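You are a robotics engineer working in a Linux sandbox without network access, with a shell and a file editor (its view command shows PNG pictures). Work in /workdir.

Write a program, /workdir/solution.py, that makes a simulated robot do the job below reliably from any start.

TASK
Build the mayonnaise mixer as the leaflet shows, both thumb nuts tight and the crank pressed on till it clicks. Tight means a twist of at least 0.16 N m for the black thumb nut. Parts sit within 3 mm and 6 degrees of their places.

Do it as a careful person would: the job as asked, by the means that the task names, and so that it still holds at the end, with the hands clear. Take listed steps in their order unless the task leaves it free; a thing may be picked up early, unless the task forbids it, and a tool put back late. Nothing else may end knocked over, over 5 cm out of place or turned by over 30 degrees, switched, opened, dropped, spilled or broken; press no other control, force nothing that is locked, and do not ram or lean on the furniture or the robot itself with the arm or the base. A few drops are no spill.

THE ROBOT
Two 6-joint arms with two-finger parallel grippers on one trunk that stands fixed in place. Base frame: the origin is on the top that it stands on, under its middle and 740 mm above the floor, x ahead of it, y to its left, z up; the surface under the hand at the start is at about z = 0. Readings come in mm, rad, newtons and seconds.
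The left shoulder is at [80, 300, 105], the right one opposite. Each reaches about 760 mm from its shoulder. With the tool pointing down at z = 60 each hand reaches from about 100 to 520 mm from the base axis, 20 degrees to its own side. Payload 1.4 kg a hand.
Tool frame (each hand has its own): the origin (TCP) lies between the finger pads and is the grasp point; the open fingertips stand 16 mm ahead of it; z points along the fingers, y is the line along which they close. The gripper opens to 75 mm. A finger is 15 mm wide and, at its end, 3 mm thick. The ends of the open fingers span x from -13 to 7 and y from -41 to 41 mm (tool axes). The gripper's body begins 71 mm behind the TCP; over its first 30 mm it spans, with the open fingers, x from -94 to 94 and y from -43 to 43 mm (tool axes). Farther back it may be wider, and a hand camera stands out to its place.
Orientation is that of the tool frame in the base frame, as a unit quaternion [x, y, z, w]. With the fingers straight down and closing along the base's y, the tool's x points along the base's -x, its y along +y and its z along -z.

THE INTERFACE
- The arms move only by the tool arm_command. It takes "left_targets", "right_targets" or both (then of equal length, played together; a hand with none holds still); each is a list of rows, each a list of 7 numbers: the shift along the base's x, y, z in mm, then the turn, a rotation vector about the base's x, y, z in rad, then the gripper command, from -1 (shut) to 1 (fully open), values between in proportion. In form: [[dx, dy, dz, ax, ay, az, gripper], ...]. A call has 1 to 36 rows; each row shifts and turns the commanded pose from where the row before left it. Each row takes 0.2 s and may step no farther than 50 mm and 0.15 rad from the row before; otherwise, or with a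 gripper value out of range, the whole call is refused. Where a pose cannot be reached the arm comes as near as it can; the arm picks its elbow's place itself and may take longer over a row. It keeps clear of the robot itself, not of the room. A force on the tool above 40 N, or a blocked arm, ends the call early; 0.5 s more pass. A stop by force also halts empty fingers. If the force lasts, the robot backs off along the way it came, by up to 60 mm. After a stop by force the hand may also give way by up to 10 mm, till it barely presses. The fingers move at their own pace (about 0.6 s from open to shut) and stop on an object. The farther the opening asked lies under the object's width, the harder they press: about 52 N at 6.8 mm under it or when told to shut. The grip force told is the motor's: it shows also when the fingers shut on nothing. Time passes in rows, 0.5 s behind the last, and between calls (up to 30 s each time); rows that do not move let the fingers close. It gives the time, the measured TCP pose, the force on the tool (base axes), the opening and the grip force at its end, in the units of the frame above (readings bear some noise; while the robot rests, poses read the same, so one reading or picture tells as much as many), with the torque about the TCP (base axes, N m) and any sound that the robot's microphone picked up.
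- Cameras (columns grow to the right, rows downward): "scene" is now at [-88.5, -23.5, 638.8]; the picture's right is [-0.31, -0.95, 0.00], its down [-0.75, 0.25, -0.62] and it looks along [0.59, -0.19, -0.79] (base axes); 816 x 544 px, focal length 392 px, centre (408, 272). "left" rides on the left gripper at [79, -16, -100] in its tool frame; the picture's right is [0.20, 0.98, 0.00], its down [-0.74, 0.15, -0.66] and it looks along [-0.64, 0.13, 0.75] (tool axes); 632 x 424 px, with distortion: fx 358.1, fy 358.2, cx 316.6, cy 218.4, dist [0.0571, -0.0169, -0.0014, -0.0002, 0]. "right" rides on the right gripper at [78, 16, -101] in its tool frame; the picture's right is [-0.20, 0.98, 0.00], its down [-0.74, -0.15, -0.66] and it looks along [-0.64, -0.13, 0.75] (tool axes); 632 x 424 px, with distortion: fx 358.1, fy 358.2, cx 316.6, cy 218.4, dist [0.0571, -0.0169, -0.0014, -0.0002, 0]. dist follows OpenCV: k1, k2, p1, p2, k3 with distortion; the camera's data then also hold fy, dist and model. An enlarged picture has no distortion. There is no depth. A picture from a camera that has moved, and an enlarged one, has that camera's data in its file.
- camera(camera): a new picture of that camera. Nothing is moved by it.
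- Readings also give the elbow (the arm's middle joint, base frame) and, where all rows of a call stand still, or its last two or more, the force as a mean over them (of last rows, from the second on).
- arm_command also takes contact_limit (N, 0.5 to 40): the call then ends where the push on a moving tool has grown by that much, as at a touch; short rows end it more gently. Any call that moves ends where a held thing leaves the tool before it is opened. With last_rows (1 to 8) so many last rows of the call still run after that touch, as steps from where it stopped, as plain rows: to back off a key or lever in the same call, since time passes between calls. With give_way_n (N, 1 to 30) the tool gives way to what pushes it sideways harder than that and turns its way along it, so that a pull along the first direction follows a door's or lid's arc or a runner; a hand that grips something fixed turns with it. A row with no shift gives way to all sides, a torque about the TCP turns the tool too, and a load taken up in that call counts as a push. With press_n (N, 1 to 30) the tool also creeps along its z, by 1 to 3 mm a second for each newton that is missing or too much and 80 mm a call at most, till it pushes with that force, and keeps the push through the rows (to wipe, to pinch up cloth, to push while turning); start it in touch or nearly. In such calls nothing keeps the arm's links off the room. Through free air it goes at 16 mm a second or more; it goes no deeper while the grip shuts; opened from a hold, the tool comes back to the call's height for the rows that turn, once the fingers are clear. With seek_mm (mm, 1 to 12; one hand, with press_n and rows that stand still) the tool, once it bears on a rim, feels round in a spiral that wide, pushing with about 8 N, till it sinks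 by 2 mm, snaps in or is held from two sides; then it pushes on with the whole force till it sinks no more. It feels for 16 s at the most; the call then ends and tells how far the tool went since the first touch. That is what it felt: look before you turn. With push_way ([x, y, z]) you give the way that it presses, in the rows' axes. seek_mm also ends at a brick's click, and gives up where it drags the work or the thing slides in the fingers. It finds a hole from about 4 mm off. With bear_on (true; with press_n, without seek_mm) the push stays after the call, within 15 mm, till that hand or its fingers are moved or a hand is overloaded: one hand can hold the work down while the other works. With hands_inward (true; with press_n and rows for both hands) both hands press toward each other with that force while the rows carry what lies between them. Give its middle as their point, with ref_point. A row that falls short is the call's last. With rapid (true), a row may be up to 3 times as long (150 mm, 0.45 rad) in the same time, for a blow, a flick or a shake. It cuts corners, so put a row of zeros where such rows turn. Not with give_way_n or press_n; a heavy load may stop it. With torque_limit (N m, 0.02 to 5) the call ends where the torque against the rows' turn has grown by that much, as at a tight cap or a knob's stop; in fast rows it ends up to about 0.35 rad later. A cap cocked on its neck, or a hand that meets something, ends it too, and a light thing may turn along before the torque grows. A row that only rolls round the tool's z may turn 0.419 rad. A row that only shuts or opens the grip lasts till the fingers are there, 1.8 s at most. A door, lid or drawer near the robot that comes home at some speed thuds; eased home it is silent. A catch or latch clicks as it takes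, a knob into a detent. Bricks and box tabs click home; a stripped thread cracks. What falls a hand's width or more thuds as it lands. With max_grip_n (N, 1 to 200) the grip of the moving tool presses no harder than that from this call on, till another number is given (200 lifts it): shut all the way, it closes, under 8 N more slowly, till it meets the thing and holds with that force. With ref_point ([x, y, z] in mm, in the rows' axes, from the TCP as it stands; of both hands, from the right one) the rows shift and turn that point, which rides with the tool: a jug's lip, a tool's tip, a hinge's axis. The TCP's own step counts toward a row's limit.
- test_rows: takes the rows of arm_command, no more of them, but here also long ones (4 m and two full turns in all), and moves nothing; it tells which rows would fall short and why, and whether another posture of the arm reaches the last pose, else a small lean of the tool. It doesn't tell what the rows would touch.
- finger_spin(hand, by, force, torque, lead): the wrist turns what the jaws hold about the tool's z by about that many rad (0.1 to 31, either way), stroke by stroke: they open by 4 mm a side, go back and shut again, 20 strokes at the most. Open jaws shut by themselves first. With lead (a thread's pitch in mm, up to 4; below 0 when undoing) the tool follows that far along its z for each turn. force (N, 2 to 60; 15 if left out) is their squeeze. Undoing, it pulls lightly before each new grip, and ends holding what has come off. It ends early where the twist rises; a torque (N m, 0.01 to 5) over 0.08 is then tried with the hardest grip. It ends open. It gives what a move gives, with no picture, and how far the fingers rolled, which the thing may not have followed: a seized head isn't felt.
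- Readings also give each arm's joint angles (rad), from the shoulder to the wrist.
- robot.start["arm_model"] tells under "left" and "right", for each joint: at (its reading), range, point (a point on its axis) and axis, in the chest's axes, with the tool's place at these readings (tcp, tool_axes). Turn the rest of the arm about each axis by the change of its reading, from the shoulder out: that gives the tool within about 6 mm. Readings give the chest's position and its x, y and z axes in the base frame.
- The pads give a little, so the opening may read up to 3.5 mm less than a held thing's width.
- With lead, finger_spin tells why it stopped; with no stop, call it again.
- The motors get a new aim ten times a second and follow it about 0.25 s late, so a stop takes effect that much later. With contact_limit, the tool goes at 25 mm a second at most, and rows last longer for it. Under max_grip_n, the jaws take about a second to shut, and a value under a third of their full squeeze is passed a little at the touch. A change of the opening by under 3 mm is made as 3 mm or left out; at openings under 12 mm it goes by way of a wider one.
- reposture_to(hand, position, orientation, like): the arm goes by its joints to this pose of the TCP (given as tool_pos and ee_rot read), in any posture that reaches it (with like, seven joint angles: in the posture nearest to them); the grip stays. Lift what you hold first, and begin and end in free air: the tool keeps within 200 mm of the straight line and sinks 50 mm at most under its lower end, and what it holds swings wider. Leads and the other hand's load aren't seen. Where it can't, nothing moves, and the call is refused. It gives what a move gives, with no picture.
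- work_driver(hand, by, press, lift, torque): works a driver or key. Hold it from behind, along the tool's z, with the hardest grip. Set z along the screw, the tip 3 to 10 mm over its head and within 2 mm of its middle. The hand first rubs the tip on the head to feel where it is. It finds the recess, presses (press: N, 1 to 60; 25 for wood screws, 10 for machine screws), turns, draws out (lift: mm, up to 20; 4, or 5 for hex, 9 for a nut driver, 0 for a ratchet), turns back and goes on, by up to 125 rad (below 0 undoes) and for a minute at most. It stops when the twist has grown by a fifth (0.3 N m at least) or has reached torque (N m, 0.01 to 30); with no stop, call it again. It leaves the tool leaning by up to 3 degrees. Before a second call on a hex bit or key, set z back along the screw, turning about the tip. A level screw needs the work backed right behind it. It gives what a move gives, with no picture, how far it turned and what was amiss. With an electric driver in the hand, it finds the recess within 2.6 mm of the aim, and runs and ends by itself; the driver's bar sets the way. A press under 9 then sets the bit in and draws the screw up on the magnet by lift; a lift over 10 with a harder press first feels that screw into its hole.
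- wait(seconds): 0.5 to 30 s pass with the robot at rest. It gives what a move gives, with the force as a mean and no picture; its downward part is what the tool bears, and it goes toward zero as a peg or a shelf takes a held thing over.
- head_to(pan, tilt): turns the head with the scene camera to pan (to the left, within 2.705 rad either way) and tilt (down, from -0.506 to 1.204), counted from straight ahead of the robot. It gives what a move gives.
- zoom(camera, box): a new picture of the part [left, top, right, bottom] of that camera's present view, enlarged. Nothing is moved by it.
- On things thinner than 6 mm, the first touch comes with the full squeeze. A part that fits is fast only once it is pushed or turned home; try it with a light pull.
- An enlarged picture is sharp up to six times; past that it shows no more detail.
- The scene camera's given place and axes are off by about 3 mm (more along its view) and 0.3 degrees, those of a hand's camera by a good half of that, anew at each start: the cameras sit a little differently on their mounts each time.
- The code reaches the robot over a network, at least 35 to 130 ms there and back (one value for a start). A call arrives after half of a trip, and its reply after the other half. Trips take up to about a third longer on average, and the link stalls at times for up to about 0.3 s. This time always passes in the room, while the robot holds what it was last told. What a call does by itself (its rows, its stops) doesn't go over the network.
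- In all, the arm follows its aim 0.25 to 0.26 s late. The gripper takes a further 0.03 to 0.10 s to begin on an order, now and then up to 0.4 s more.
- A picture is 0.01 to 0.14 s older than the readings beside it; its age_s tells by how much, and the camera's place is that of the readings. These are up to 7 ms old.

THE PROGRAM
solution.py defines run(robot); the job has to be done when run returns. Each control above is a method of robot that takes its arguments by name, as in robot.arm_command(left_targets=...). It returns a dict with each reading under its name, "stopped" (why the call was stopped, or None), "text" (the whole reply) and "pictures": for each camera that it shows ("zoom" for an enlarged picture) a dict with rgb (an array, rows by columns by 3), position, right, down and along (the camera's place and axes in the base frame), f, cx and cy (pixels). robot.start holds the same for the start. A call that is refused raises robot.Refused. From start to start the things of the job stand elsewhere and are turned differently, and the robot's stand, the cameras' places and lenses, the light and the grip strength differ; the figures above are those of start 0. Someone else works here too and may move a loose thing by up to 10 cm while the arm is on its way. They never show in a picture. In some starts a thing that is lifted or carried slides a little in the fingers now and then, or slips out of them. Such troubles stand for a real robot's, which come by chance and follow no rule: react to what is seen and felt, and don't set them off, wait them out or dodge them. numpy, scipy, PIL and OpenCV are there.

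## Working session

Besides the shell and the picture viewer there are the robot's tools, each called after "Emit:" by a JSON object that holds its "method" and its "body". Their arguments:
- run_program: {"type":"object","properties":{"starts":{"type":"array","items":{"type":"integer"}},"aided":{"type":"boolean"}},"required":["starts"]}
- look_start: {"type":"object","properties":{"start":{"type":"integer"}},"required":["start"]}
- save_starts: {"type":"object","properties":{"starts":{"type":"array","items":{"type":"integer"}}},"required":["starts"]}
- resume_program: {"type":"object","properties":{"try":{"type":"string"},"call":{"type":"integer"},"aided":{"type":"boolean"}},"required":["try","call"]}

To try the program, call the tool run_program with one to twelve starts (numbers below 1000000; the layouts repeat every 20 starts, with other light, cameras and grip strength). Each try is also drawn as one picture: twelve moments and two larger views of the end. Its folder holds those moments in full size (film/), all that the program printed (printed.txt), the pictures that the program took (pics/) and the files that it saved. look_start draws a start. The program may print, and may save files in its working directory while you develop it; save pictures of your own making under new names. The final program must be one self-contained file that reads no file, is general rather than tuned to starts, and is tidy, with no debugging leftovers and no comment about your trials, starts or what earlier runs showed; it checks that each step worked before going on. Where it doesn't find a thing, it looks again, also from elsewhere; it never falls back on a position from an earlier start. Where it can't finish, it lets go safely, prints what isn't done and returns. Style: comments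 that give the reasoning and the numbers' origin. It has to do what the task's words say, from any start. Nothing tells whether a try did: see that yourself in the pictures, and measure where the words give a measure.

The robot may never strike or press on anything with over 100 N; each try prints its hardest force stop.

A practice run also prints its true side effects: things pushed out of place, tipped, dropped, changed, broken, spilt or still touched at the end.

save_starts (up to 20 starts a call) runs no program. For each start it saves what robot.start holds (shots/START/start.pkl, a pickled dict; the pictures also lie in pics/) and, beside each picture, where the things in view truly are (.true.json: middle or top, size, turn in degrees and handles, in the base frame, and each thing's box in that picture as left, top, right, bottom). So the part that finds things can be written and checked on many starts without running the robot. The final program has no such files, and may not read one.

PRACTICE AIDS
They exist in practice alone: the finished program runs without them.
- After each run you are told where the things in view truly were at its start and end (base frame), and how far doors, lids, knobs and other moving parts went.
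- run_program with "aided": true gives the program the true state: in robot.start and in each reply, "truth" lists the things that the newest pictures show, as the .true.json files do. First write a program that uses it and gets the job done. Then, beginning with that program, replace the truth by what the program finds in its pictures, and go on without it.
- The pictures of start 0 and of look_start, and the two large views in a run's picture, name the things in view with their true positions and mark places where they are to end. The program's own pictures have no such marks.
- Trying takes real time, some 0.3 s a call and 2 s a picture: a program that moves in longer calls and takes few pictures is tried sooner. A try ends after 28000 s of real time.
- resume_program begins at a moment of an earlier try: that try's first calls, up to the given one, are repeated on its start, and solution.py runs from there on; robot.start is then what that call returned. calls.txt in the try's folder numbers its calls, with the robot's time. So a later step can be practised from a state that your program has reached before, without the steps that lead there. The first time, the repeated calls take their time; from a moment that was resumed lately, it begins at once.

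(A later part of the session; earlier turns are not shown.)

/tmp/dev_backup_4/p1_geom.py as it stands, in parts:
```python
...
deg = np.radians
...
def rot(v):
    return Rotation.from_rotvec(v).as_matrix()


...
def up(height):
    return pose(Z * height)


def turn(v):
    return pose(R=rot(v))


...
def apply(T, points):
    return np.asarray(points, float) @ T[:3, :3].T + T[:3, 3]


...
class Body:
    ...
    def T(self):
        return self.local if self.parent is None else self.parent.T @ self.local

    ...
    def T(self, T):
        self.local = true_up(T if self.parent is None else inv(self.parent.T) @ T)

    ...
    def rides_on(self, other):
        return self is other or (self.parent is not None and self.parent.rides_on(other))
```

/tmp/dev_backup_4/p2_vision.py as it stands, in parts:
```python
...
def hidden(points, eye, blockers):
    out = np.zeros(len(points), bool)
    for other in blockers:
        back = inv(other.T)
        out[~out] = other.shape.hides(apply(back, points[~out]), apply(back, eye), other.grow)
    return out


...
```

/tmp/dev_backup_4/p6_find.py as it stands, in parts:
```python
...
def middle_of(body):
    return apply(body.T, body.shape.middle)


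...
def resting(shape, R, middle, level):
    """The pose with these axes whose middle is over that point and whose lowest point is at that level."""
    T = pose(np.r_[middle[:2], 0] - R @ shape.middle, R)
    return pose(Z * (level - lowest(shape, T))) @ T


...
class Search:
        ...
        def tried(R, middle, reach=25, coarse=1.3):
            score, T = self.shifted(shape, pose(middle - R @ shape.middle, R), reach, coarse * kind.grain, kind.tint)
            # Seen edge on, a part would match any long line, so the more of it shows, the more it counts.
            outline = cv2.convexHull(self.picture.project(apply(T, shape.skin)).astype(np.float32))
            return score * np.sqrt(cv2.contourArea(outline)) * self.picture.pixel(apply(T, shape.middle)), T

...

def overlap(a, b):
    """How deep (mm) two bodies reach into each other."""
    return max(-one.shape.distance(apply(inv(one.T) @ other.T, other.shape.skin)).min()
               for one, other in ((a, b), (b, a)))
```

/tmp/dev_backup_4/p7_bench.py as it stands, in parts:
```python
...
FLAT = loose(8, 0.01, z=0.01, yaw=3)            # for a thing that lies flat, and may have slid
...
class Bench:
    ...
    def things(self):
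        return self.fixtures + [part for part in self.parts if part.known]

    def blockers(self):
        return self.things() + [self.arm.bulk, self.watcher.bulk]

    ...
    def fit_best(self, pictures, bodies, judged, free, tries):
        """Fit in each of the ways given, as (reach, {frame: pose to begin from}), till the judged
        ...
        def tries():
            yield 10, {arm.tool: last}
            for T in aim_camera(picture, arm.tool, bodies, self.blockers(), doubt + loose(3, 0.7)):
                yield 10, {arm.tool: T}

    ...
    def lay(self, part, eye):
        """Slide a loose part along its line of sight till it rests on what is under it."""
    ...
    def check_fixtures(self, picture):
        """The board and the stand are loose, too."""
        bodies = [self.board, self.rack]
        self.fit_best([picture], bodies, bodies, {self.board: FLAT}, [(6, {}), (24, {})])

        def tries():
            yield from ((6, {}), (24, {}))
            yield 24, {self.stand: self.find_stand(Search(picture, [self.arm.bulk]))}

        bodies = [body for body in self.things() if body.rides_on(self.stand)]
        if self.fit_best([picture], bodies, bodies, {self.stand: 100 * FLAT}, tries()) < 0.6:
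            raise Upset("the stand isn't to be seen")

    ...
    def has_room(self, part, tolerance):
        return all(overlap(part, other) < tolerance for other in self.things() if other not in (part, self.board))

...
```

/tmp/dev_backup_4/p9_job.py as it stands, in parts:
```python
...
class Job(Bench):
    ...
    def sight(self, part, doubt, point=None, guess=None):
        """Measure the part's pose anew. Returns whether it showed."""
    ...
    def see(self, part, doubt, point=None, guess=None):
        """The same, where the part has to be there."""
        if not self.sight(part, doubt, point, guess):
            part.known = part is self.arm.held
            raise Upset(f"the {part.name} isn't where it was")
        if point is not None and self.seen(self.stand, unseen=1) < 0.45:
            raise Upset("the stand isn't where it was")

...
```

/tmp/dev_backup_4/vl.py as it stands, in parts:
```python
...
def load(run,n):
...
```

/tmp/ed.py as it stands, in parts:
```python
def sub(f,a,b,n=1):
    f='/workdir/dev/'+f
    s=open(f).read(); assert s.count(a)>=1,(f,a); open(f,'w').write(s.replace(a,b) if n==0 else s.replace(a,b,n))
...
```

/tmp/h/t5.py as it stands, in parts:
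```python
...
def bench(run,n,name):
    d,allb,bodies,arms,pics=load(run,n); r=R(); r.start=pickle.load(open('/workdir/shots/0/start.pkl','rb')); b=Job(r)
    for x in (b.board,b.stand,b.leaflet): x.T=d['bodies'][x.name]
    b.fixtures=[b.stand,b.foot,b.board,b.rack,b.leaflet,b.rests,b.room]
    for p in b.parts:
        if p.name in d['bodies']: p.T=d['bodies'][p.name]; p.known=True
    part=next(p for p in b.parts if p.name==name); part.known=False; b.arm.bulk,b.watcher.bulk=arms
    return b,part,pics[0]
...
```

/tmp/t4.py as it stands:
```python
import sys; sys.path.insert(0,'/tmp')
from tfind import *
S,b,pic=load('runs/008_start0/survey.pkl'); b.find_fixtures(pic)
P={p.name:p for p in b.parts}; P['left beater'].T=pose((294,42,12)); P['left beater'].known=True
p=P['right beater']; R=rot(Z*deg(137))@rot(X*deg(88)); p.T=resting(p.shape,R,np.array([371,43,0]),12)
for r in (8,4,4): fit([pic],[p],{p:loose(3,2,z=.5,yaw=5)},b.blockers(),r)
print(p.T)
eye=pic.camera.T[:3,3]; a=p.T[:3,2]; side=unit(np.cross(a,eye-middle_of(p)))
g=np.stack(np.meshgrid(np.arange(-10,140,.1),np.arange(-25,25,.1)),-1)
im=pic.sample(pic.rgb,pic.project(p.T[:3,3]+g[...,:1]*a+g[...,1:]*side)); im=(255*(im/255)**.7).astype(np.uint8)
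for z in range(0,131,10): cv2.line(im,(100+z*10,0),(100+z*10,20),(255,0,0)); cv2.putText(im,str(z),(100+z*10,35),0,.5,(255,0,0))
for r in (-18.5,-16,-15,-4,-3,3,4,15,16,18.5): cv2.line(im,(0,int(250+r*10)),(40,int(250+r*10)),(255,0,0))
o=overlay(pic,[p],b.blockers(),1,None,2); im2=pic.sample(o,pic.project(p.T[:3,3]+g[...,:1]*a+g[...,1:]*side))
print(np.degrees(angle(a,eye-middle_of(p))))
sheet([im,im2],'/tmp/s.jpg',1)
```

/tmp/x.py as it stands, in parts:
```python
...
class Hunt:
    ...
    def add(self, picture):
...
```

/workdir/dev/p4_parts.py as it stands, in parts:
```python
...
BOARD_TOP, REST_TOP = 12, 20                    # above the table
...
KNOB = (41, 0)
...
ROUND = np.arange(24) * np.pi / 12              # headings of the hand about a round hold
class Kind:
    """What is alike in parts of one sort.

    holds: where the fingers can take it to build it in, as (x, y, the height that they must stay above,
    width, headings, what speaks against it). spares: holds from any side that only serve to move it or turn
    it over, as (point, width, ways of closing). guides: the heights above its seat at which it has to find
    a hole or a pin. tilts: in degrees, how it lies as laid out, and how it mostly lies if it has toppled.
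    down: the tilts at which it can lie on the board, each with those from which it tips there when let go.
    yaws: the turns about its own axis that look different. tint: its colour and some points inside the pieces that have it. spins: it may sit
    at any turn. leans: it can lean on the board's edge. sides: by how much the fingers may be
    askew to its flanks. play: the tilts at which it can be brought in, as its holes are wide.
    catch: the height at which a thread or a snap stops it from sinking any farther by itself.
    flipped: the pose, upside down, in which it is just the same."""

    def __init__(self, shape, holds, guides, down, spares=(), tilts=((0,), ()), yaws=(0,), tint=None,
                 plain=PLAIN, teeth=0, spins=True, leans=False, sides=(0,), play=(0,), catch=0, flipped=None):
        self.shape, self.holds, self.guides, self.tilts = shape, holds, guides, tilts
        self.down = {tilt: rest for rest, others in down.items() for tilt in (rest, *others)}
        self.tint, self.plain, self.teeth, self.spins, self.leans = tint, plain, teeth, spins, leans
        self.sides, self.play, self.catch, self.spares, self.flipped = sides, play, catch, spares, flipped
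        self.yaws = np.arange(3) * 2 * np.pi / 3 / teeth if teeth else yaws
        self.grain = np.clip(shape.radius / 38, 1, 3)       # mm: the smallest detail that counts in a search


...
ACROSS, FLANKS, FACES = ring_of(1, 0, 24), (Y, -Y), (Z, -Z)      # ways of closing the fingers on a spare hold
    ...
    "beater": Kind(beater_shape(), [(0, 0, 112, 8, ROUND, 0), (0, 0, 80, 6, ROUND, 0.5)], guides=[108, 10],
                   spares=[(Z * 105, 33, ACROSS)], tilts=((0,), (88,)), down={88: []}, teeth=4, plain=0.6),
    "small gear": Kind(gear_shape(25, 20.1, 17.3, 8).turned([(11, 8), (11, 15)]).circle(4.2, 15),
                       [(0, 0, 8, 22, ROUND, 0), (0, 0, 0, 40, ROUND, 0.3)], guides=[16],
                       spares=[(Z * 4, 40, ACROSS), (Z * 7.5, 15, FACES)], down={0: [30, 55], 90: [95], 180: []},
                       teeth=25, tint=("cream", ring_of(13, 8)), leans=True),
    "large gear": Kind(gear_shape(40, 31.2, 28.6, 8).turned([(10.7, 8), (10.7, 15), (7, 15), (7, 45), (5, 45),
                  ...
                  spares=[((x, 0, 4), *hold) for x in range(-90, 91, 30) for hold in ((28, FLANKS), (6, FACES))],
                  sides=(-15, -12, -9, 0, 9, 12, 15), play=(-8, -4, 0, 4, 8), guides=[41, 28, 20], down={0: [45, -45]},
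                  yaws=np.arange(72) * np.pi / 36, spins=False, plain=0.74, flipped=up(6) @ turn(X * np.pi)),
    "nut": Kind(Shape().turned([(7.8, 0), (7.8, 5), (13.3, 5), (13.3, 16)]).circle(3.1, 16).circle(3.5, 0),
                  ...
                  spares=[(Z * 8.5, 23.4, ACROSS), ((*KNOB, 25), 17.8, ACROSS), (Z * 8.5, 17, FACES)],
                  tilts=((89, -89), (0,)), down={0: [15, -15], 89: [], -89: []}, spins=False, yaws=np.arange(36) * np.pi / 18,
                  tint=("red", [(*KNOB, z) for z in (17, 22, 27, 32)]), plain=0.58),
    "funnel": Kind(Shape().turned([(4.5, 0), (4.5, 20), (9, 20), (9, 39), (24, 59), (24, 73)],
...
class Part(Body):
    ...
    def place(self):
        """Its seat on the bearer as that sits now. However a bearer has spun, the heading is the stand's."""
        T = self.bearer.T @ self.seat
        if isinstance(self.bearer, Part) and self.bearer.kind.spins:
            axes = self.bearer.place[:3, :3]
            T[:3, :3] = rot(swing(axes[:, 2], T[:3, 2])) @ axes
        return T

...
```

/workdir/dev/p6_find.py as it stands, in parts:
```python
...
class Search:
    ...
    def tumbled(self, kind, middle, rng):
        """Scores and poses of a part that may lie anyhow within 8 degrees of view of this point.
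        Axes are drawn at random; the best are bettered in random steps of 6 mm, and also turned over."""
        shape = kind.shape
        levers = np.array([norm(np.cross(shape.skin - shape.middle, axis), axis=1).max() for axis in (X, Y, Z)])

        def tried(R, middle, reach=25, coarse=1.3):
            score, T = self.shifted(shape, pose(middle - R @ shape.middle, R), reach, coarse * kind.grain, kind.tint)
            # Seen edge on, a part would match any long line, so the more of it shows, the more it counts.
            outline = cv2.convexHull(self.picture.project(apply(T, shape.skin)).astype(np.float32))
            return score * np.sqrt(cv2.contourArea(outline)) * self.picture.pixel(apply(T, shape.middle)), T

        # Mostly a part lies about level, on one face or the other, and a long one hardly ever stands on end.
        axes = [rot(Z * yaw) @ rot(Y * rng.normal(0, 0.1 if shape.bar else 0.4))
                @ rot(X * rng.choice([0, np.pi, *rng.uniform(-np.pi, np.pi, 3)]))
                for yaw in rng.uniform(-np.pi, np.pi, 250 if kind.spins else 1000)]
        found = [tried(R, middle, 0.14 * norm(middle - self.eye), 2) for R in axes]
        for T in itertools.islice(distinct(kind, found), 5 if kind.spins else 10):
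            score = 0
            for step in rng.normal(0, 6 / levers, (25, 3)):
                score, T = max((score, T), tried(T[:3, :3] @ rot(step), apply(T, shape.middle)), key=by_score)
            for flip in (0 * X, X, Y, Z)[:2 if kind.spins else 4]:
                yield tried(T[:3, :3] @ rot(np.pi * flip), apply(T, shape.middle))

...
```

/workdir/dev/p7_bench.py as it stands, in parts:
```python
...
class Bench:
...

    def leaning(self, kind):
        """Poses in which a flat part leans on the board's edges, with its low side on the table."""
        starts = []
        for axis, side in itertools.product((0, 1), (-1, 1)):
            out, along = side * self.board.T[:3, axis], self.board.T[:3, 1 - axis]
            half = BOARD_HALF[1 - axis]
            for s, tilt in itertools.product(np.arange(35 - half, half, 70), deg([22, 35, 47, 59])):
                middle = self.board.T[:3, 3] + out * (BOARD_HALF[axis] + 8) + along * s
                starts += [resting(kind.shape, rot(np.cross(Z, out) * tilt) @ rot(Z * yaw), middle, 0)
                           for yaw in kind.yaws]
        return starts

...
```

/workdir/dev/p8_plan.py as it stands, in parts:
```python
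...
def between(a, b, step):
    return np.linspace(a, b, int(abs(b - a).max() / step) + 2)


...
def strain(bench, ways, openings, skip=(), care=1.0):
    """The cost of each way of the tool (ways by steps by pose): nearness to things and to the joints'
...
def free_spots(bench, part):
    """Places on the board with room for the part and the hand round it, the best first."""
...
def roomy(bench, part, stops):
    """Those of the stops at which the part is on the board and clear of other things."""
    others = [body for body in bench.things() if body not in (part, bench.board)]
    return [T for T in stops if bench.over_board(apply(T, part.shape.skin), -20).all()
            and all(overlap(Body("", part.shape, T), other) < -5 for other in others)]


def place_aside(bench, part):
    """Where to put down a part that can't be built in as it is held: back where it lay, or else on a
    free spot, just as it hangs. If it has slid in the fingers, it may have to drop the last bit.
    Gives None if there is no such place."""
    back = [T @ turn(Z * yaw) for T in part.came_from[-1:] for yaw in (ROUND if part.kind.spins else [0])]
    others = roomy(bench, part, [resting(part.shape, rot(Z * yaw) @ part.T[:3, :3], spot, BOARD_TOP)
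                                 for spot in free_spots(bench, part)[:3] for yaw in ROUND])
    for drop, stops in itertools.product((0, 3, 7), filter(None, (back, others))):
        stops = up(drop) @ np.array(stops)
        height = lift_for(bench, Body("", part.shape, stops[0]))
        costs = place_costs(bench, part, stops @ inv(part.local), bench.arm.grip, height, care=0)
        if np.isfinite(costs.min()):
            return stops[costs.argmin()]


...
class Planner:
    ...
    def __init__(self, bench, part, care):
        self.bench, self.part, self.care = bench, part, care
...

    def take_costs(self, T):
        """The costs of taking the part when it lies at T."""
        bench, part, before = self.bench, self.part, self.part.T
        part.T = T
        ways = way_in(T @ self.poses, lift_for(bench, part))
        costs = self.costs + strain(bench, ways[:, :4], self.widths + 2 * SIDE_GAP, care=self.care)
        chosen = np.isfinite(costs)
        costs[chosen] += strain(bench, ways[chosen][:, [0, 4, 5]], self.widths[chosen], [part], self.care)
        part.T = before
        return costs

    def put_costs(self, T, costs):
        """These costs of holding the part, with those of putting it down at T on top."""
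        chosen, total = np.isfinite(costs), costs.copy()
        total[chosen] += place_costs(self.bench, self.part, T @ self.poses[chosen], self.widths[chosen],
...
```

View /tmp/s.jpg

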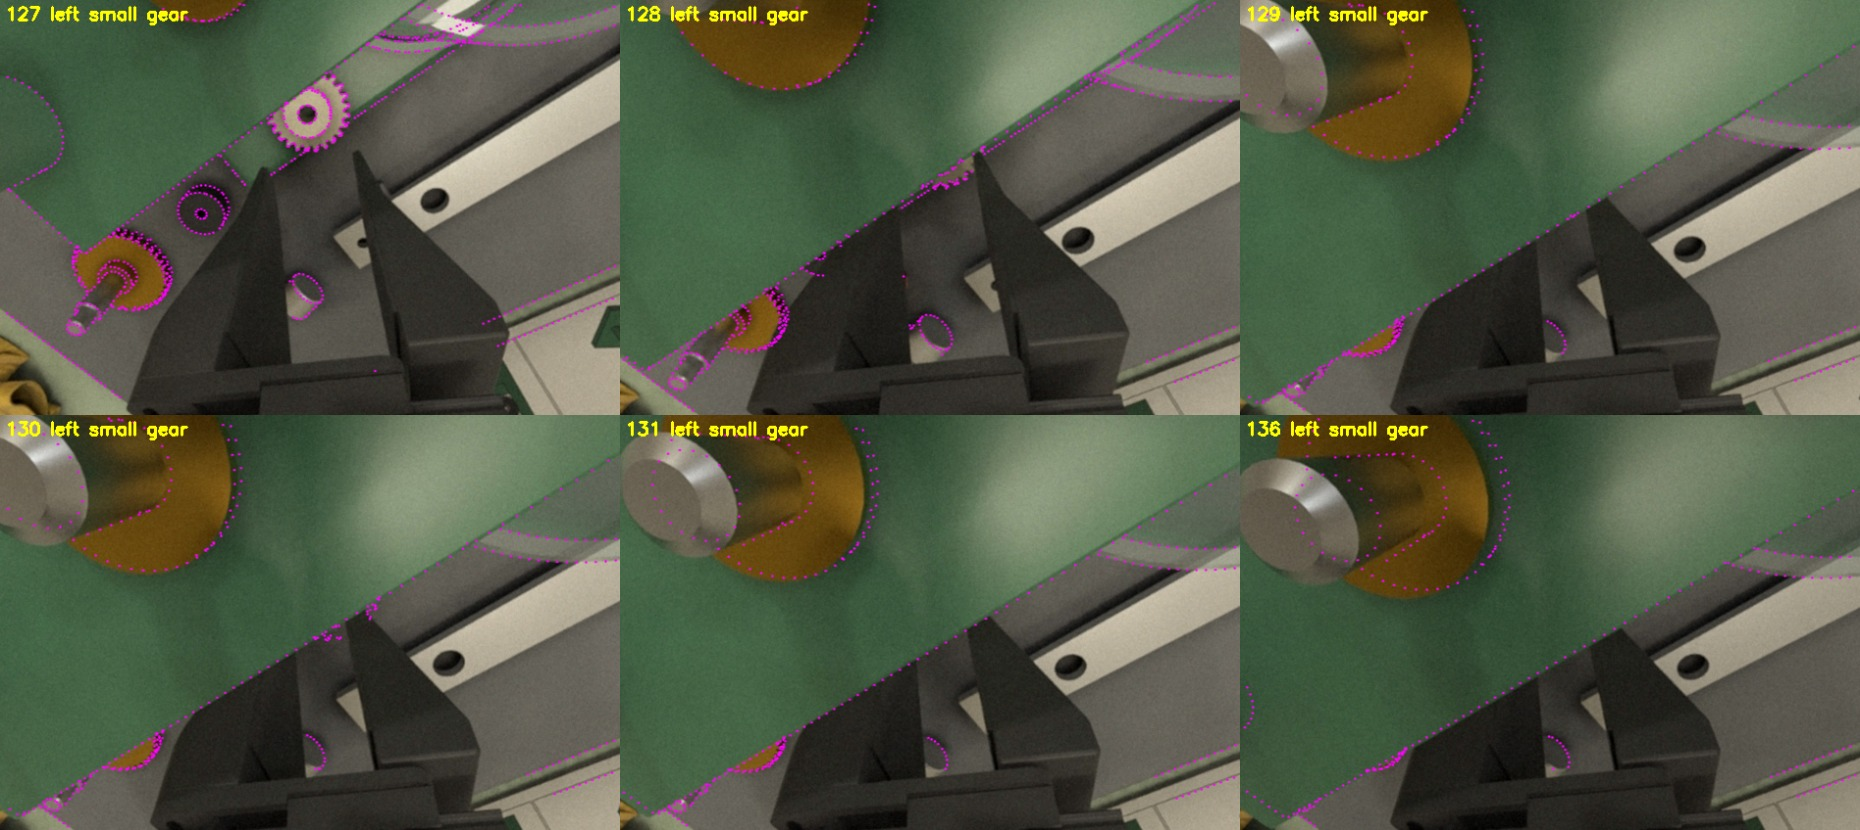

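```bash
cd /workdir; sed -n 181,410p runs/035_start332/log.txt | grep -vE "^\s+(trim|watcher|lower|lined|bring|tries)" | awk '!seen[$0]++' | cut -c1-130 | grep -v "^    look" ; python - <<'EOF'
import pickle,numpy as np
tr=pickle.load(open('/workdir/runs/035_start332/truth.pkl','rb'))
seen=set()
for n in sorted(tr):
    for x in tr[n]:
        if 'beater' in x['name'] or 'nut' in x['name']:
            k=(x['name'],tuple(np.round(np.array(x['centre'])/4)))
            if k not in seen: seen.add(k); print(n,{a:b for a,b in x.items() if a not in('box','size')})
EOF
```

```text
DROP left beater: row 11 from [ 323. -207.  326.]
   SHORT [-0.011 -0.023  0.351 -0.049  0.01   0.011] ["right joints allow a turn about the tool's z of: [2.094, -2.269]"]
left beater: the right arm was stopped: dropped
== left beater  call 173  t 383  real 990
      aim_here [ 0.002 -0.002  0.001 -0.003 -0.002  0.   ] None
   hunt left beater 24 False [ 281. -582.  -18.] 92
left beater: the left beater isn't to be found
== left beater  call 345  t 1326  real 3883
      aim_here [0.002 0.    0.    0.    0.    0.   ] None
   hunt left beater 17 False [ 257. -703.   57.] 121
== left beater  call 471  t 2000  real 5444
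      aim_here [0.002 0.002 0.    0.002 0.    0.   ] None
   left beater 0.61 [566. -88.  17.] 89 False
   hunt left beater 17 False [ 347. -652.   39.] 27
FAILED: the left beater can't be built in
      aim_here [ 0.    -0.004  0.009  0.     0.001  0.002] None
== right beater  call 599  t 2674  real 6691
   grasp [ -5.  -3. 131.] [ 0.29  0.42 -0.86] q [ 0.91  0.03  1.76  0.82  1.54 -0.06]
      part [-0.8  0.8 -0. ] [ 0.7  0.4 -1.9] at [291.9  -3.4  75.4]
      part [ 0.4 -0.1 -0.1] [-0.  -0.1  0.4] at [292.1  -3.5  75.4]
   opening 6.7 8 51.7
      part [2.8 2.5 0.1] [-0.4  0.5  1.2] at [293.9  -1.3 126.5]
DROP right beater: row 5 from [ 347. -110.  268.]
   SHORT [-0.413 -0.21   0.254  0.152 -0.013 -0.015] ["right joints allow a turn about the tool's z of: [2.094, -2.094]"]
right beater: the right arm was stopped: dropped
== right beater  call 613  t 2698  real 6719
      aim_here [ 0.002  0.     0.002 -0.002  0.002  0.   ] None
   left beater 0.83 [294. -90.  30.] 86 True
   hunt right beater 23 False [ 574. -438.   61.] 50
right beater: the right beater isn't to be found
== right beater  call 777  t 3598  real 8624
      aim_here [ 0.     0.    -0.002  0.     0.001  0.   ] None
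   right beater 0.58 [565. -88.  18.] 89 False
      verdict 562 [0.48 0.68 0.15 0.41 0.17 0.9  1.03] [307, 704, 85, 167, 61, 628, 527] [ 353. -175.   40.] 91 deep -0.7
      verdict 0 [0.17 0.39 0.1  0.27 0.07 0.63 0.73] [195, 541, 90, 192, 59, 476, 389] [ 354. -176.   25.] 89 deep 4.5
      verdict 838 [0.49 0.7  0.15 0.4  0.18 0.9  1.03 1.02] [309, 705, 83, 166, 64, 631, 531, 546] [ 353. -174.   40.] 90 deep -0.
      verdict 0 [0.22 0.4  0.11 0.27 0.1  0.72 0.74 0.73] [237, 566, 88, 193, 91, 522, 453, 461] [ 354. -176.   25.] 89 deep 4.4
   hunt right beater 10 True [ 353. -174.   40.] 90
   grasp [ -2.   9. 127.] [-0.09  0.57 -0.81] q [-0.14  0.52  1.69  1.14  0.98  0.61]
      part [ 0.   1.1 -0.8] [0.3 0.4 0.2] at [ 353.6 -173.2   38.2]
      part [-1.9  0.4 -0.6] [3.1 2.9 1.2] at [ 352.6 -171.7   32.9]
   opening 6.7 8 51.8
      part [2.  0.1 1.8] [-1.1  0.3 -1.3] at [ 355.8 -166.2   55.7]
right beater: the right beater can't be put in as it is held
== right beater  call 876  t 4026  real 9406
      aim_here [ 0.     0.002  0.    -0.004  0.002 -0.002] None
      part [ 2.7  4.5 -0.1] [ 8.4 -3.6 -0. ] at [ 359.3 -161.1   49.5]
      part [ 1.3 -3.7 -1.9] [-0.7 -1.3 -0.1] at [ 353.7 -176.3   49.4]
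      part [-2.5 -1.4 -0.2] [-0.8  0.5 -1.4] at [ 349.  -174.5   50.4]
   grasp [ -3.  10. 125.] [-0.06  0.54 -0.84] q [-0.12  0.49  1.74  1.06  1.01  0.67]
      part [1.4 1.9 0.2] [-1.3 -2.3 -1.6] at [ 352.9 -171.    35.8]
right beater: the right beater isn't where it was
FAILED: the right beater can't be built in
      aim_here [0.    0.    0.    0.002 0.    0.   ] None
1 {'name': 'wire beater', 'centre': [360.0, -76.0, 76.0], 'yaw': 98.0, 'tilt': 0, 'foot_top_z': [12.0, 139.0]}
1 {'name': 'wire beater', 'centre': [293.0, -5.0, 76.0], 'yaw': 71.0, 'tilt': 0, 'foot_top_z': [12.0, 139.0]}
1 {'name': 'black thumb nut', 'centre': [216.0, -404.0, 13.0], 'yaw': 99.0, 'tilt': 59, 'foot_top_z': [-5.0, 31.0]}
1 {'name': 'black thumb nut', 'centre': [362.0, -405.0, 20.0], 'yaw': -79.0, 'tilt': 0, 'foot_top_z': [12.0, 28.0]}
169 {'name': 'wire beater', 'centre': [359.0, -77.0, 90.0], 'yaw': 96.0, 'tilt': 2, 'foot_top_z': [26.0, 154.0]}
171 {'name': 'wire beater', 'centre': [355.0, -177.0, 41.0], 'yaw': -142.0, 'tilt': 90, 'foot_top_z': [15.0, 67.0]}
608 {'name': 'wire beater', 'centre': [291.0, -8.0, 121.0], 'yaw': 71.0, 'tilt': 1, 'foot_top_z': [57.0, 185.0]}
609 {'name': 'wire beater', 'centre': [290.0, -5.0, 126.0], 'yaw': 72.0, 'tilt': 1, 'foot_top_z': [62.0, 190.0]}
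611 {'name': 'wire beater', 'centre': [291.0, -92.0, 35.0], 'yaw': 133.0, 'tilt': 81, 'foot_top_z': [0.0, 71.0]}
873 {'name': 'wire beater', 'centre': [351.0, -166.0, 45.0], 'yaw': -140.0, 'tilt': 92, 'foot_top_z': [17.0, 73.0]}
874 {'name': 'wire beater', 'centre': [349.0, -162.0, 61.0], 'yaw': -139.0, 'tilt': 92, 'foot_top_z': [33.0, 89.0]}
874 {'name': 'wire beater', 'centre': [291.0, -88.0, 29.0], 'yaw': 132.0, 'tilt': 88, 'foot_top_z': [1.0, 57.0]}
876 {'name': 'wire beater', 'centre': [350.0, -162.0, 61.0], 'yaw': -139.0, 'tilt': 92, 'foot_top_z': [33.0, 90.0]}
879 {'name': 'wire beater', 'centre': [345.0, -172.0, 61.0], 'yaw': -143.0, 'tilt': 88, 'foot_top_z': [33.0, 89.0]}
881 {'name': 'wire beater', 'centre': [343.0, -169.0, 61.0], 'yaw': -141.0, 'tilt': 89, 'foot_top_z': [34.0, 87.0]}
882 {'name': 'wire beater', 'centre': [344.0, -168.0, 62.0], 'yaw': -141.0, 'tilt': 90, 'foot_top_z': [36.0, 88.0]}
884 {'name': 'wire beater', 'centre': [350.0, -166.0, 48.0], 'yaw': -140.0, 'tilt': 89, 'foot_top_z': [21.0, 74.0]}
885 {'name': 'wire beater', 'centre': [345.0, -165.0, 47.0], 'yaw': -139.0, 'tilt': 90, 'foot_top_z': [22.0, 73.0]}
887 {'name': 'wire beater', 'centre': [347.0, -165.0, 44.0], 'yaw': -139.0, 'tilt': 90, 'foot_top_z': [19.0, 70.0]}
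889 {'name': 'wire beater', 'centre': [347.0, -164.0, 41.0], 'yaw': -136.0, 'tilt': 90, 'foot_top_z': [15.0, 66.0]}
924 {'name': 'black thumb nut', 'centre': [367.0, -400.0, 23.0], 'yaw': -67.0, 'tilt': 25, 'foot_top_z': [9.0, 36.0]}
973 {'name': 'black thumb nut', 'centre': [362.0, -400.0, 20.0], 'yaw': -65.0, 'tilt': 0, 'foot_top_z': [12.0, 28.0]}
```

```bash
cd /workdir; grep -n "def hidden" -A22 dev/p*.py | cut -c1-140; cat /tmp/h/t4.py; cat /tmp/crop.py
```

```text
dev/p2_vision.py:91:def hidden(points, eye, blockers):
dev/p2_vision.py-92-    out = np.zeros(len(points), bool)
dev/p2_vision.py-93-    for other in blockers:
dev/p2_vision.py-94-        back = inv(other.T)
dev/p2_vision.py-95-        out[~out] = other.shape.hides(apply(back, points[~out]), apply(back, eye), other.grow)
dev/p2_vision.py-96-    return out
dev/p2_vision.py-97-
dev/p2_vision.py-98-
dev/p2_vision.py-99-def visible_edges(body, picture, blockers, spacing=3.0, border=3):
dev/p2_vision.py-100-    """The points of the body's edges that this picture can show, some spacing pixels apart
dev/p2_vision.py-101-    (in the body's frame), and their directions."""
dev/p2_vision.py-102-    T, eye = body.T, picture.camera.T[:3, 3]
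dev/p2_vision.py-103-    edges = body.shape.edges(apply(inv(T), eye))
dev/p2_vision.py-104-    points, directions = apply(T, edges[:, :3]), edges[:, 3:] @ T[:3, :3].T
dev/p2_vision.py-105-    seen_length = norm(np.cross(directions, unit(points - eye)), axis=1)
dev/p2_vision.py-106-    share = np.minimum(body.shape.pitch * seen_length / np.maximum(picture.pixel(points), 1e-3) / spacing, 1)
dev/p2_vision.py-107-    keep = picture.shows(points, border) & (np.diff(np.floor(np.cumsum(share)), prepend=0) > 0)
dev/p2_vision.py-108-    keep[keep] = ~hidden(points[keep], eye, [body] + [b for b in blockers if b is not body])
dev/p2_vision.py-109-    return edges[keep]
dev/p2_vision.py-110-
dev/p2_vision.py-111-
dev/p2_vision.py-112-class Match:
dev/p2_vision.py-113-    """The edges found round one body's edges in one picture."""
"""replay hunts: t4.py RUN[:k] ... [d] [v]"""
import sys,os,re,time,io,contextlib; sys.path.insert(0,'/workdir/dev')
from vl import *
import p7_bench
p7_bench.DEBUG='d' in sys.argv
TN={'jar':'mixer jar','bridge':'mixer bridge','strap':'gear strap','funnel':'oil funnel','drip pin':'drip pin','crank':'mixer crank','thumb nut':'black thumb nut','small gear':'small gear','large gear':'large gear','beater':'wire beater'}
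def hunts(run):
    d='/workdir/runs/'+run; files=sorted(os.path.basename(f) for f in glob.glob(d+'/looks/*'))
    lefts=[int(f[:3]) for f in files if 'search_left' in f]; out=[]; call=0
    for l in open(d+'/log.txt'):
        m=re.match(r'== .* call (\d+)',l)
        if m: call=int(m.group(1))
        m=re.match(r'   hunt ([a-z ]+) (\d+)',l)
        if m:
            n=lefts[len(out)]; ns=[n-1,n]+[n+2*i+2 for i in range(int(m.group(2))-2)]; out.append((m.group(1),ns,call))
    return out
def replay(run,name,ns,call,most=7):
    d,allb,bodies,arms,pics=load(run,ns[0]); r=R(); r.start=pickle.load(open('/workdir/shots/0/start.pkl','rb')); b=Job(r)
    for x in (b.board,b.stand,b.leaflet): x.T=d['bodies'][x.name]
    b.fixtures=[b.stand,b.foot,b.board,b.rack,b.leaflet,b.rests,b.room]; likely=[]
    for p in b.parts:
        if p.name in d['bodies']: p.T=d['bodies'][p.name]; p.known=True
    part=next(p for p in b.parts if p.name==name); likely=[part.T]*part.known+[part.place@up(part.kind.catch)]; part.known=False
    truth=pickle.load(open(f'/workdir/runs/{run}/truth.pkl','rb'))
    ts={tuple(t['centre']):t.get('tilt') for k in range(call+4,call+4+3*len(ns)+22) for t in truth.get(k,[]) if t['name']==TN[re.sub('left |right ','',name)]}
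    print('==',run,name,ns,ts,flush=True); hunt=Hunt(b,part,likely); t=time.time()
    for k in ns[:most]:
        d,allb,bodies,arms,pics=load(run,k); b.arm.bulk,b.watcher.bulk=arms
        with contextlib.redirect_stdout(sys.stdout if 'v' in sys.argv or 'd' in sys.argv else io.StringIO()): hunt.add(pics[0])
        if hunt.found is not None: part.T=hunt.found; print('  picture',k,'%.0fs'%(time.time()-t),middle_of(part).round(),round(np.degrees(angle(part.T[:3,2],Z))),flush=True)
    if hunt.found is None: print('  none %.0fs'%(time.time()-t),[(round(s,2),apply(T,part.shape.middle).round().tolist()) for s,T,_ in sorted(hunt.guesses,key=lambda g:-g[0])[:4]])
if __name__=='__main__':
  for a in [a for a in sys.argv[1:] if len(a)>1]:
    run,_,k=a.partition(':'); H=hunts(run)
    for i in (eval(k+',') if k else range(len(H))): replay(run,*H[i],most=10)
"""crop.py RUN n,n x,y,z half [all]"""
import sys; sys.path.insert(0,'/workdir/dev')
from vl import *
c=np.array(eval(sys.argv[3]),float); ims=[]
for n in eval(sys.argv[2]+','):
    d,allb,bodies,arms,pics=load(sys.argv[1],n)
    for p in pics:
        if not p.shows(c): continue
        u,v=p.project(c).astype(int); h=int(float(sys.argv[4])/p.pixel(c))
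        im=np.pad(p.rgb,((h,h),(h,h),(0,0)))[v:v+2*h,u:u+2*h]
        im=(255*(im/255.)**.6).astype(np.uint8)
        ims.append(cv2.putText(cv2.resize(im,(300,300),interpolation=cv2.INTER_CUBIC),f'{n} {p.camera.name[:5]} {p.pixel(c):.2f}',(5,20),0,.6,(255,255,0),2))
sheet(ims,'/tmp/s.jpg',6,None)
```

```bash
cd /tmp; cat > /tmp/e7.py <<'EOF'
from ed import *
f='p4_parts.py'
sub(f,'spares=[(Z * 105, 33, ACROSS)]','spares=[(Z * 105, 35.5, ACROSS)]')
between(f,'    holds: where the fingers can take it','    def __init__(self, shape, holds','''    holds: where the fingers can take it to build it in, as (x, y, the height that they must stay above,
    width, headings, what speaks against it). spares: holds from any side that only serve to move it or turn
    it over, as (point, width, ways of closing). guides: the heights above its seat at which it has to find
    a hole or a pin. down: the tilts (degrees) at which it can lie on the board, each with those from which it
    tips there when let go. tilts: how it lies as laid out, and how it mostly lies if it has toppled.
    yaws: the turns about its own axis that look different. tint: its colour and some points inside the pieces
    that have it. spins: it may sit at any turn. leans: it can lean on the board's edge. sides: by how much
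    the fingers may be askew to its flanks. play: the tilts at which it can be brought in, as its holes are
    wide. catch: the height at which a thread or a snap stops it from sinking any farther by itself.
    flipped: the pose, upside down, in which it is just the same."""

''')
sub(f,'''spares=[(Z * 4, 40, ACROSS), (Z * 7.5, 15, FACES)], down={0: [30, 55], 90: [95], 180: []},
                       teeth=25, tint=''','''spares=[(Z * 4, 40, ACROSS), (Z * 7.5, 15, FACES)], down={0: [30, 55], 90: [95], 180: []},
                       teeth=25, tint=''')
sub(f,'''down={0: [15, -15], 89: [], -89: []}, spins=False, yaws=np.arange(36) * np.pi / 18,
                  tint=("red", [(*KNOB, z) for z in (17, 22, 27, 32)]), plain=0.58),''','''down={0: [15, -15], 89: [], -89: []}, spins=False, plain=0.58,
                  yaws=np.arange(36) * np.pi / 18, tint=("red", [(*KNOB, z) for z in (17, 22, 27, 32)])),''')
sub(f,'''guides=[41, 28, 20], down={0: [45, -45]},
                  yaws=np.arange(72) * np.pi / 36, spins=False, plain=0.74, flipped=up(6) @ turn(X * np.pi)),''','''guides=[41, 28, 20], plain=0.74,
                  down={0: [45, -45]}, yaws=np.arange(72) * np.pi / 36, spins=False, flipped=up(6) @ turn(X * np.pi)),''')
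f='p6_find.py'
between(f,'        # Mostly a part lies about level','        found = [tried(R, middle, 0.14','''        # Half of the time a part lies about as it does on a flat top, and a long one hardly ever stands on end.
        axes = [rot(Z * yaw) @ rot(Y * rng.normal(0, 0.1 if shape.bar else 0.4))
                @ rot(X * deg(rng.choice([rng.choice(sorted({*kind.down.values()})), rng.uniform(-180, 180)])))
                for yaw in rng.uniform(-np.pi, np.pi, 300 if kind.spins else 1000)]
''')
f='p7_bench.py'
sub(f,'''            part.T = T
            if not self.has_room(part, 6) or hidden(apply(T, kind.shape.skin), search.eye, search.known).mean() > 0.8:
                continue
            for reach in (8 * kind.grain, 6, 4):
                self.lay(part, search.eye)
''','''            part.T = T
            self.lay(part, search.eye)
            if not self.has_room(part, 6) or self.covered(part, search.eye) > 0.8:
                continue
            for reach in (8 * kind.grain, 6, 4):
                self.lay(part, search.eye)
''')
sub(f,'''    def leaning(self, kind):''','''    def covered(self, part, eye):
        """The share of the part that other things hide from there."""
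        others = [body for body in self.blockers() if body is not part]
        return hidden(apply(part.T, part.shape.skin), eye, others).mean()

    def leaning(self, kind):''')
f='p8_plan.py'
sub(f,'''        costs[chosen] += strain(bench, ways[chosen][:, [0, 4, 5]], self.widths[chosen], [part], self.care)
''','''        costs[chosen] += strain(bench, ways[chosen][:, [0, 4, 5]], self.widths[chosen], [part], self.care)
        # Where the hand's camera can't see the part, it has to be taken blindly.
        others = [body for body in bench.things() if body.rides_on(bench.stand) and body is not part]
        for step in (0, 3):
            eyes = (ways[chosen, step] @ bench.arm.camera.local)[:, :3, 3]
            costs[chosen] += hidden(eyes, apply(T, part.shape.middle), others)
''')
between(f,'def place_aside(bench, part):','        stops = up(drop)','''def place_aside(bench, part):
    """Where to put down a part that can't be built in as it is held: where it lay at first, else on a free spot
    just as it hangs, else where it lay last. If it has slid in the fingers, it may have to drop the last bit.
    Gives None if there is no such place."""
    first, last = ([T @ turn(Z * yaw) for T in places for yaw in (ROUND if part.kind.spins else [0])]
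                   for places in (part.came_from[:1], part.came_from[1:][-1:]))
    free = roomy(bench, part, [resting(part.shape, rot(Z * yaw) @ part.T[:3, :3], spot, BOARD_TOP)
                               for spot in free_spots(bench, part)[:3] for yaw in ROUND])
    for drop, stops in itertools.product((0, 3, 7), filter(None, (first, free, last))):
''')
EOF
python /tmp/e7.py; cd /workdir; grep -n "def hides" -A28 dev/p1_geom.py; grep -n "bulk" dev/p5_arm.py dev/p3_kin.py; grep -n "def rides_on" -A5 dev/p*.py; sed -n 1,218p dev/p5_arm.py | grep -n "def \|class "
```

```text
197:    def hides(self, points, eye, grow=-0.25):
198-        """Which points are hidden from eye. Shrunk a little, a solid leaves its own edges in view."""
199-        hidden = np.zeros(len(points), bool)
200-        middle, radius = self.middle, self.radius
201-        rays = eye - points
202-        t = np.clip(((middle - points) * rays).sum(1) / (rays * rays).sum(1), 0, 1)
203-        near = norm(points + t[:, None] * rays - middle, axis=1) < radius + grow + 1
204-        p, d = points[near], rays[near]
205-        hit = np.zeros(len(p), bool)
206-        x, y, z0, z1, r0, r1 = self.cones[self.cones[:, 7] == 0, :6].T
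207-        if len(x) and len(p):
208-            px, py, pz = p[:, :1] - x, p[:, 1:2] - y, p[:, 2:]
209-            dx, dy, dz = d[:, :1], d[:, 1:2], d[:, 2:] + 1e-9
210-            ta, tb = (z0 - grow / 2 - pz) / dz, (z1 + grow / 2 - pz) / dz
211-            t0, t1 = np.maximum(np.minimum(ta, tb), 0), np.minimum(np.maximum(ta, tb), 1)
212-            k = (r1 - r0) / (z1 - z0)
213-            r, dr = r0 + grow + k * (pz - z0), k * dz
214-            a, b, c = dx * dx + dy * dy - dr * dr, px * dx + py * dy - r * dr, px * px + py * py - r * r
215-            inside = [(a * t + 2 * b) * t + c < 0 for t in (t0, t1, np.clip(-b / (a + 1e-12), t0, t1))]
216-            hit |= ((t1 > t0) & np.any(inside, 0)).any(1)
217-        for planes in self.blocks if len(p) else []:
218-            gap, rate = p @ planes[:, :3].T + planes[:, 3] - grow, d @ planes[:, :3].T + 1e-12
219-            t = -gap / rate
220-            hit |= np.where(rate < 0, t, 0).max(1).clip(0) < np.where(rate > 0, t, 1).min(1).clip(None, 1)
221-        # A camera isn't hidden by its own housing.
222-        balls = self.balls[norm(self.balls[:, :3] - eye, axis=1) > self.balls[:, 3] + 20]
223-        if len(balls) and len(p):
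224-            to, way = balls[:, :3] - eye, -unit(d)
225-            t = (way @ to.T).clip(0, norm(d, axis=1)[:, None])
dev/p5_arm.py:34:        self.bulk = Body(side + " arm", parent=self.tool, grow=1.0)
dev/p5_arm.py:84:        self.bulk.shape = Shape().beads(np.c_[apply(inv(self.tool.T), balls[0][0]), balls[1]])
dev/p3_kin.py:69:# ------------------------------------------------------------------ an arm's bulk
dev/p1_geom.py:269:    def rides_on(self, other):
dev/p1_geom.py-270-        return self is other or (self.parent is not None and self.parent.rides_on(other))
19:class Upset(Exception):
23:class Arm:
27:    def __init__(self, robot, side):
43:    def forward(self, q):
46:    def inverse(self, T):
50:    def q(self):
53:    def room(self, q):
56:    def posture(self, T):
72:    def take(self, reply):
81:    def place_tool(self):
86:    def balls(self, qs, opening):
93:    def slopes(self):
96:    def expected(self):
100:    def doubt(self):
104:    def weigh_in(self, T, doubt):
112:    def learn_offset(self):
118:    def send(self, aims, opening=None, **options):
144:    def aim_here(self):
154:    def open_to(self, opening, **options):
157:    def follow(self, path, learn=0.5, force=None, rest=2, **options):
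175:    def line(self, goal, pace=6.0):
181:    def lift(self, height):
194:    def relax(self, **options):
198:    def push(self, force):
204:    def seek(self):
212:    def wrist_step(self, point, shift, yaw=None):
```

```bash
cd /tmp; cat > /tmp/e8.py <<'EOF'
from ed import *
f='p7_bench.py'
between(f,'    def covered(self, part, eye):','    def leaning(self, kind):','')
sub(f,'self.covered(part, search.eye) > 0.8','covered(part, search.eye, search.known) > 0.8')
sub(f,'''    def blockers(self):''','''    def built(self):
        return [body for body in self.things() if body.rides_on(self.stand)]

    def blockers(self):''')
sub(f,'''        bodies = [body for body in self.things() if body.rides_on(self.stand)]
        if self.fit_best([picture], bodies, bodies, {self.stand: 100 * FLAT}, tries()) < 0.6:''','''        if self.fit_best([picture], self.built(), self.built(), {self.stand: 100 * FLAT}, tries()) < 0.6:''')
f='p6_find.py'
sub(f,'''def overlap(a, b):''','''def covered(part, eye, bodies):
    """The share of the part that these bodies hide from there."""
    return hidden(apply(part.T, part.shape.skin), eye, [body for body in bodies if body is not part]).mean()


def overlap(a, b):''')
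f='p8_plan.py'
sub(f,'''        others = [body for body in bench.things() if body.rides_on(bench.stand) and body is not part]
        for step in (0, 3):
            eyes = (ways[chosen, step] @ bench.arm.camera.local)[:, :3, 3]
            costs[chosen] += hidden(eyes, apply(T, part.shape.middle), others)
''','''        for step in () if part.threaded else (0, 3):
            eyes = (ways[chosen, step] @ bench.arm.camera.local)[:, :3, 3]
            costs[chosen] += hidden(eyes, middle_of(part), [body for body in bench.built() if body is not part])
''')
f='p9_job.py'
sub(f,'''        """The same, where the part has to be there."""
        if not self.sight(part, doubt, point, guess):
''','''        """The same, where the part has to be there; unless the mixer hides it from the one camera that looks."""
        shows = self.sight(part, doubt, point, guess)
        if not shows and (point is not None or covered(part, self.arm.camera.T[:3, 3], self.built()) < 0.5):
''')
EOF
python /tmp/e8.py; cd /workdir; python dev/build.py /tmp/sol_v4.py | head -3; export OMP_NUM_THREADS=1; (timeout 500 python /tmp/h/t4.py 035_start332:0 v > /tmp/t4.txt 2>&1 & timeout 500 python /tmp/tsurvey.py 033_start312 033_start313 033_start314 033_start315 033_start316 033_start317 033_start318 033_start319 033_start320 033_start321 033_start322 033_start323 035_start330 031_start149 031_start140 > /tmp/ts.txt 2>&1; wait); cat /tmp/t4.txt | cut -c1-220; cat /tmp/ts.txt | cut -c1-220
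```

```text
unused: []
undefined: set()
2526 lines; over 120: []
== 035_start332 bridge [11, 12, 14, 16] {(497.0, -180.0, 26.0): 0}
      verdict 1019 [1.05 0.22 1.15] [949, 129, 935] [ 496. -179.   25.] 1 deep 1.8
      verdict 1100 [1.06 0.22 1.14] [961, 129, 949] [ 496. -179.   25.] 1 deep 1.7
      verdict 0 [0.82 0.13 0.79] [587, 70, 595] [ 518. -180.    5.] 179 deep 9.8
      verdict 0 [0.29 0.12 0.52] [711, 118, 716] [ 517. -182.   25.] 178 deep 3.5
  picture 14 227s [ 496. -179.   25.] 1
      verdict 1631 [1.06 0.22 1.15 1.16] [955, 129, 942, 963] [ 496. -179.   25.] 0 deep 1.6
      verdict 1735 [1.06 0.22 1.15 1.17] [964, 128, 947, 963] [ 496. -179.   25.] 1 deep 1.6
      verdict 0 [0.81 0.14 0.79 0.85] [576, 69, 588, 516] [ 518. -180.    5.] 180 deep 9.6
      verdict 0 [0.3  0.12 0.55 0.42] [709, 117, 721, 561] [ 516. -182.   26.] 178 deep 3.9
  picture 16 262s [ 496. -179.   25.] 1
312 24s missing [] far {}  gear 0.99 [ 363. -484. 41.] 0 True small gear 0.97 [ 278. -516. 20.] 0 True  small gear 0.94 [ 267. -414. 20.] 0 True
313 24s missing [] far {}  gear 1.0 [ 343. -495. 41.] 0 True small gear 0.94 [ 169. -432. 8.] 0 True  small gear 0.91 [ 252. -460. 20.] 0 True
314 24s missing [] far {}  gear 1.04 [ 355. -440. 41.] 0 True small gear 0.99 [ 205. -451. 8.] 0 True  small gear 0.91 [ 284. -540. 20.] 0 True
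315 26s missing [] far {}  gear 1.03 [ 392. -436. 41.] 0 True small gear 1.06 [ 210. -425. 15.] 25 True  small gear 0.99 [ 263. -542. 20.] 0 True
316 25s missing [] far {}  gear 1.04 [ 344. -470. 41.] 0 True small gear 0.98 [ 177. -411. 8.] 1 True  small gear 0.94 [ 248. -451. 20.] 0 True
317 24s missing [] far {}  gear 0.94 [ 406. -434. 41.] 1 True small gear 0.92 [ 244. -433. 20.] 0 True  small gear 0.88 [ 255. -522. 20.] 0 True
318 24s missing [] far {}  gear 1.03 [ 367. -455. 41.] 1 True small gear 1.01 [ 202. -448. 8.] 0 True  small gear 0.94 [ 277. -466. 20.] 0 True
319 25s missing [] far {}  gear 1.05 [ 352. -489. 41.] 0 True small gear 1.07 [ 236. -412. 20.] 0 True  small gear 1.02 [ 180. -447. 8.] 0 True
320 39s missing [] far {}  gear 0.99 [ 394. -437. 41.] 0 True small gear 0.99 [ 284. -546. 20.] 0 True  small gear 0.99 [ 179. -383. 8.] 0 True
321 23s missing [] far {'crank': 8.8}  gear 1.02 [ 348. -440. 41.] 0 True small gear 1.0 [ 206. -450. 14.] 22 True  small gear 0.92 [ 269. -416. 20.] 0 True
322 22s missing ['right small gear'] far {}  gear 1.01 [ 353. -460. 41.] 1 True small gear 0.94 [ 196. -396. 8.] 0 True
323 21s missing [] far {}  gear 1.02 [ 501. -407. 41.] 1 True small gear 0.98 [ 275. -443. 20.] 0 True  small gear 0.98 [ 197. -404. 8.] 0 True
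330 21s missing [] far {}  gear 1.01 [ 347. -440. 41.] 0 True small gear 0.96 [ 182. -385. 8.] 0 True  small gear 0.96 [ 201. -464. 8.] 0 True
149 19s missing ['right small gear'] far {}  gear 1.03 [ 297. -441. 41.] 0 True small gear 1.03 [ 199. -473. 20.] 0 True
Traceback (most recent call last):
  File "/tmp/tsurvey.py", line 6, in <module>
    d,allb,bodies,arms,pics=load(run,1)
                            ~~~~^^^^^^^
  File "/workdir/dev/vl.py", line 7, in load
    f=glob.glob(f'/workdir/runs/{run if "_" in str(run) else "%03d_*"%int(run)}/looks/{int(n):03d}_*.pkl')[0]; d=pickle.load(open(f,'rb'))
      ~~~~~~~~~~~~~~~~~~~~~~~~~~~~~~~~~~~~~~~~~~~~~~~~~~~~~~~~~~~~~~~~~~~~~~~~~~~~~~~~~~~~~~~~~~~~~~~~~~~~^^^
IndexError: list index out of range
```

```bash
cd /workdir; export OMP_NUM_THREADS=1; grep -m3 -n "hunt\|isn't" runs/031_start149/log.txt runs/033_start322/log.txt runs/031_start149/printed.txt 2>/dev/null| cut -c1-150; sed -i 's/most=10)/most=int(os.environ.get("MOST",10)))/' /tmp/h/t4.py; (MOST=6 timeout 560 python /tmp/h/t4.py 035_start332:1 d > /tmp/t4.txt 2>&1 & MOST=5 timeout 560 python /tmp/h/t4.py 035_start330:3 d > /tmp/t4b.txt 2>&1; wait); cat /tmp/t4.txt /tmp/t4b.txt | cut -c1-180; python /tmp/crop.py 035_start332 25,26,28,30,32,34,36,38,40,42,44,46 355,-177,41 90
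```

```text
runs/033_start322/log.txt:149:bridge: the bridge isn't to be found
runs/033_start322/log.txt:169:bridge: the bridge isn't to be found
runs/033_start322/log.txt:185:bridge: the bridge isn't to be found
== 035_start332 left beater [26, 27, 29, 31, 33, 35, 37, 39, 41, 43, 45, 47, 49, 51, 53, 55, 57, 59, 61, 63, 65, 67, 69, 71] {(355.0, -176.0, 41.0): 90, (293.0, -5.0, 76.0): 0}
      guess 0.77 [ 490. -305.  141.] 100
      guess 0.53 [ 258. -134.   18.] 116
      guess 0.53 [ 314. -783.   10.] 38
      guess 0.52 [ 453. -292.  181.] 105
      guess 0.51 [ 582. -180.   41.] 84
      guess 0.53 [ 467. -330.  154.] 72
      guess 0.51 [ 308. -769.   35.] 38
      guess 0.51 [ 461. -305.  173.] 94
      guess 0.82 [ 356. -164.   48.] 92
      pair left camera scene camera [0.74 0.73] [ 354. -175.   41.] 90
      guess 0.57 [ 350. -205.   23.] 72
      guess 0.5 [ 354. -190.   26.] 55
      verdict 0 [0.69 0.75] [314, 665] [ 354. -175.   41.] 90 deep -2.1
      guess 0.59 [ 575. -295.   65.] 106
      verdict 0 [0.69 0.75] [314, 665] [ 354. -175.   41.] 90 deep -2.1
      guess 0.54 [ 581. -405.   45.] 96
      verdict 0 [0.69 0.75] [314, 665] [ 354. -175.   41.] 90 deep -2.1
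      guess 0.49 [ 565. -310.   38.] 98
      verdict 0 [0.69 0.75] [314, 665] [ 354. -175.   41.] 90 deep -2.1
      guess 0.54 [ 578. -295.   56.] 105
      guess 0.54 [ 375. -284.  119.] 88
      guess 0.55 [ 581. -186.   38.] 95
      verdict 0 [0.69 0.75] [314, 665] [ 354. -175.   41.] 90 deep -2.1
  none 264s [(np.float64(0.82), [356.0, -164.0, 48.0]), (np.float64(0.77), [490.0, -304.0, 141.0]), (np.float64(0.59), [575.0, -297.0, 65.0]), (np.float64(0.57), [350.0, -205.0, 23
== 035_start330 large gear [67, 68, 70, 72, 74, 76, 78, 80, 82, 84, 86, 88, 90, 92] {(201.0, -307.0, 35.0): 15}
      guess 0.51 [ 206. -275.   26.] 107
      guess 0.5 [ 399. -621.    9.] 110
      guess 0.91 [ 199. -311.   35.] 15
      guess 0.58 [ 323. -721.   99.] 21
      guess 0.58 [ 199. -301.   37.] 27
      guess 0.51 [ 233. -260.   18.] 154
  none 75s [(np.float64(0.91), [199.0, -311.0, 35.0]), (np.float64(0.58), [323.0, -721.0, 99.0]), (np.float64(0.58), [199.0, -301.0, 37.0]), (np.float64(0.51), [233.0, -260.0, 18.0
```

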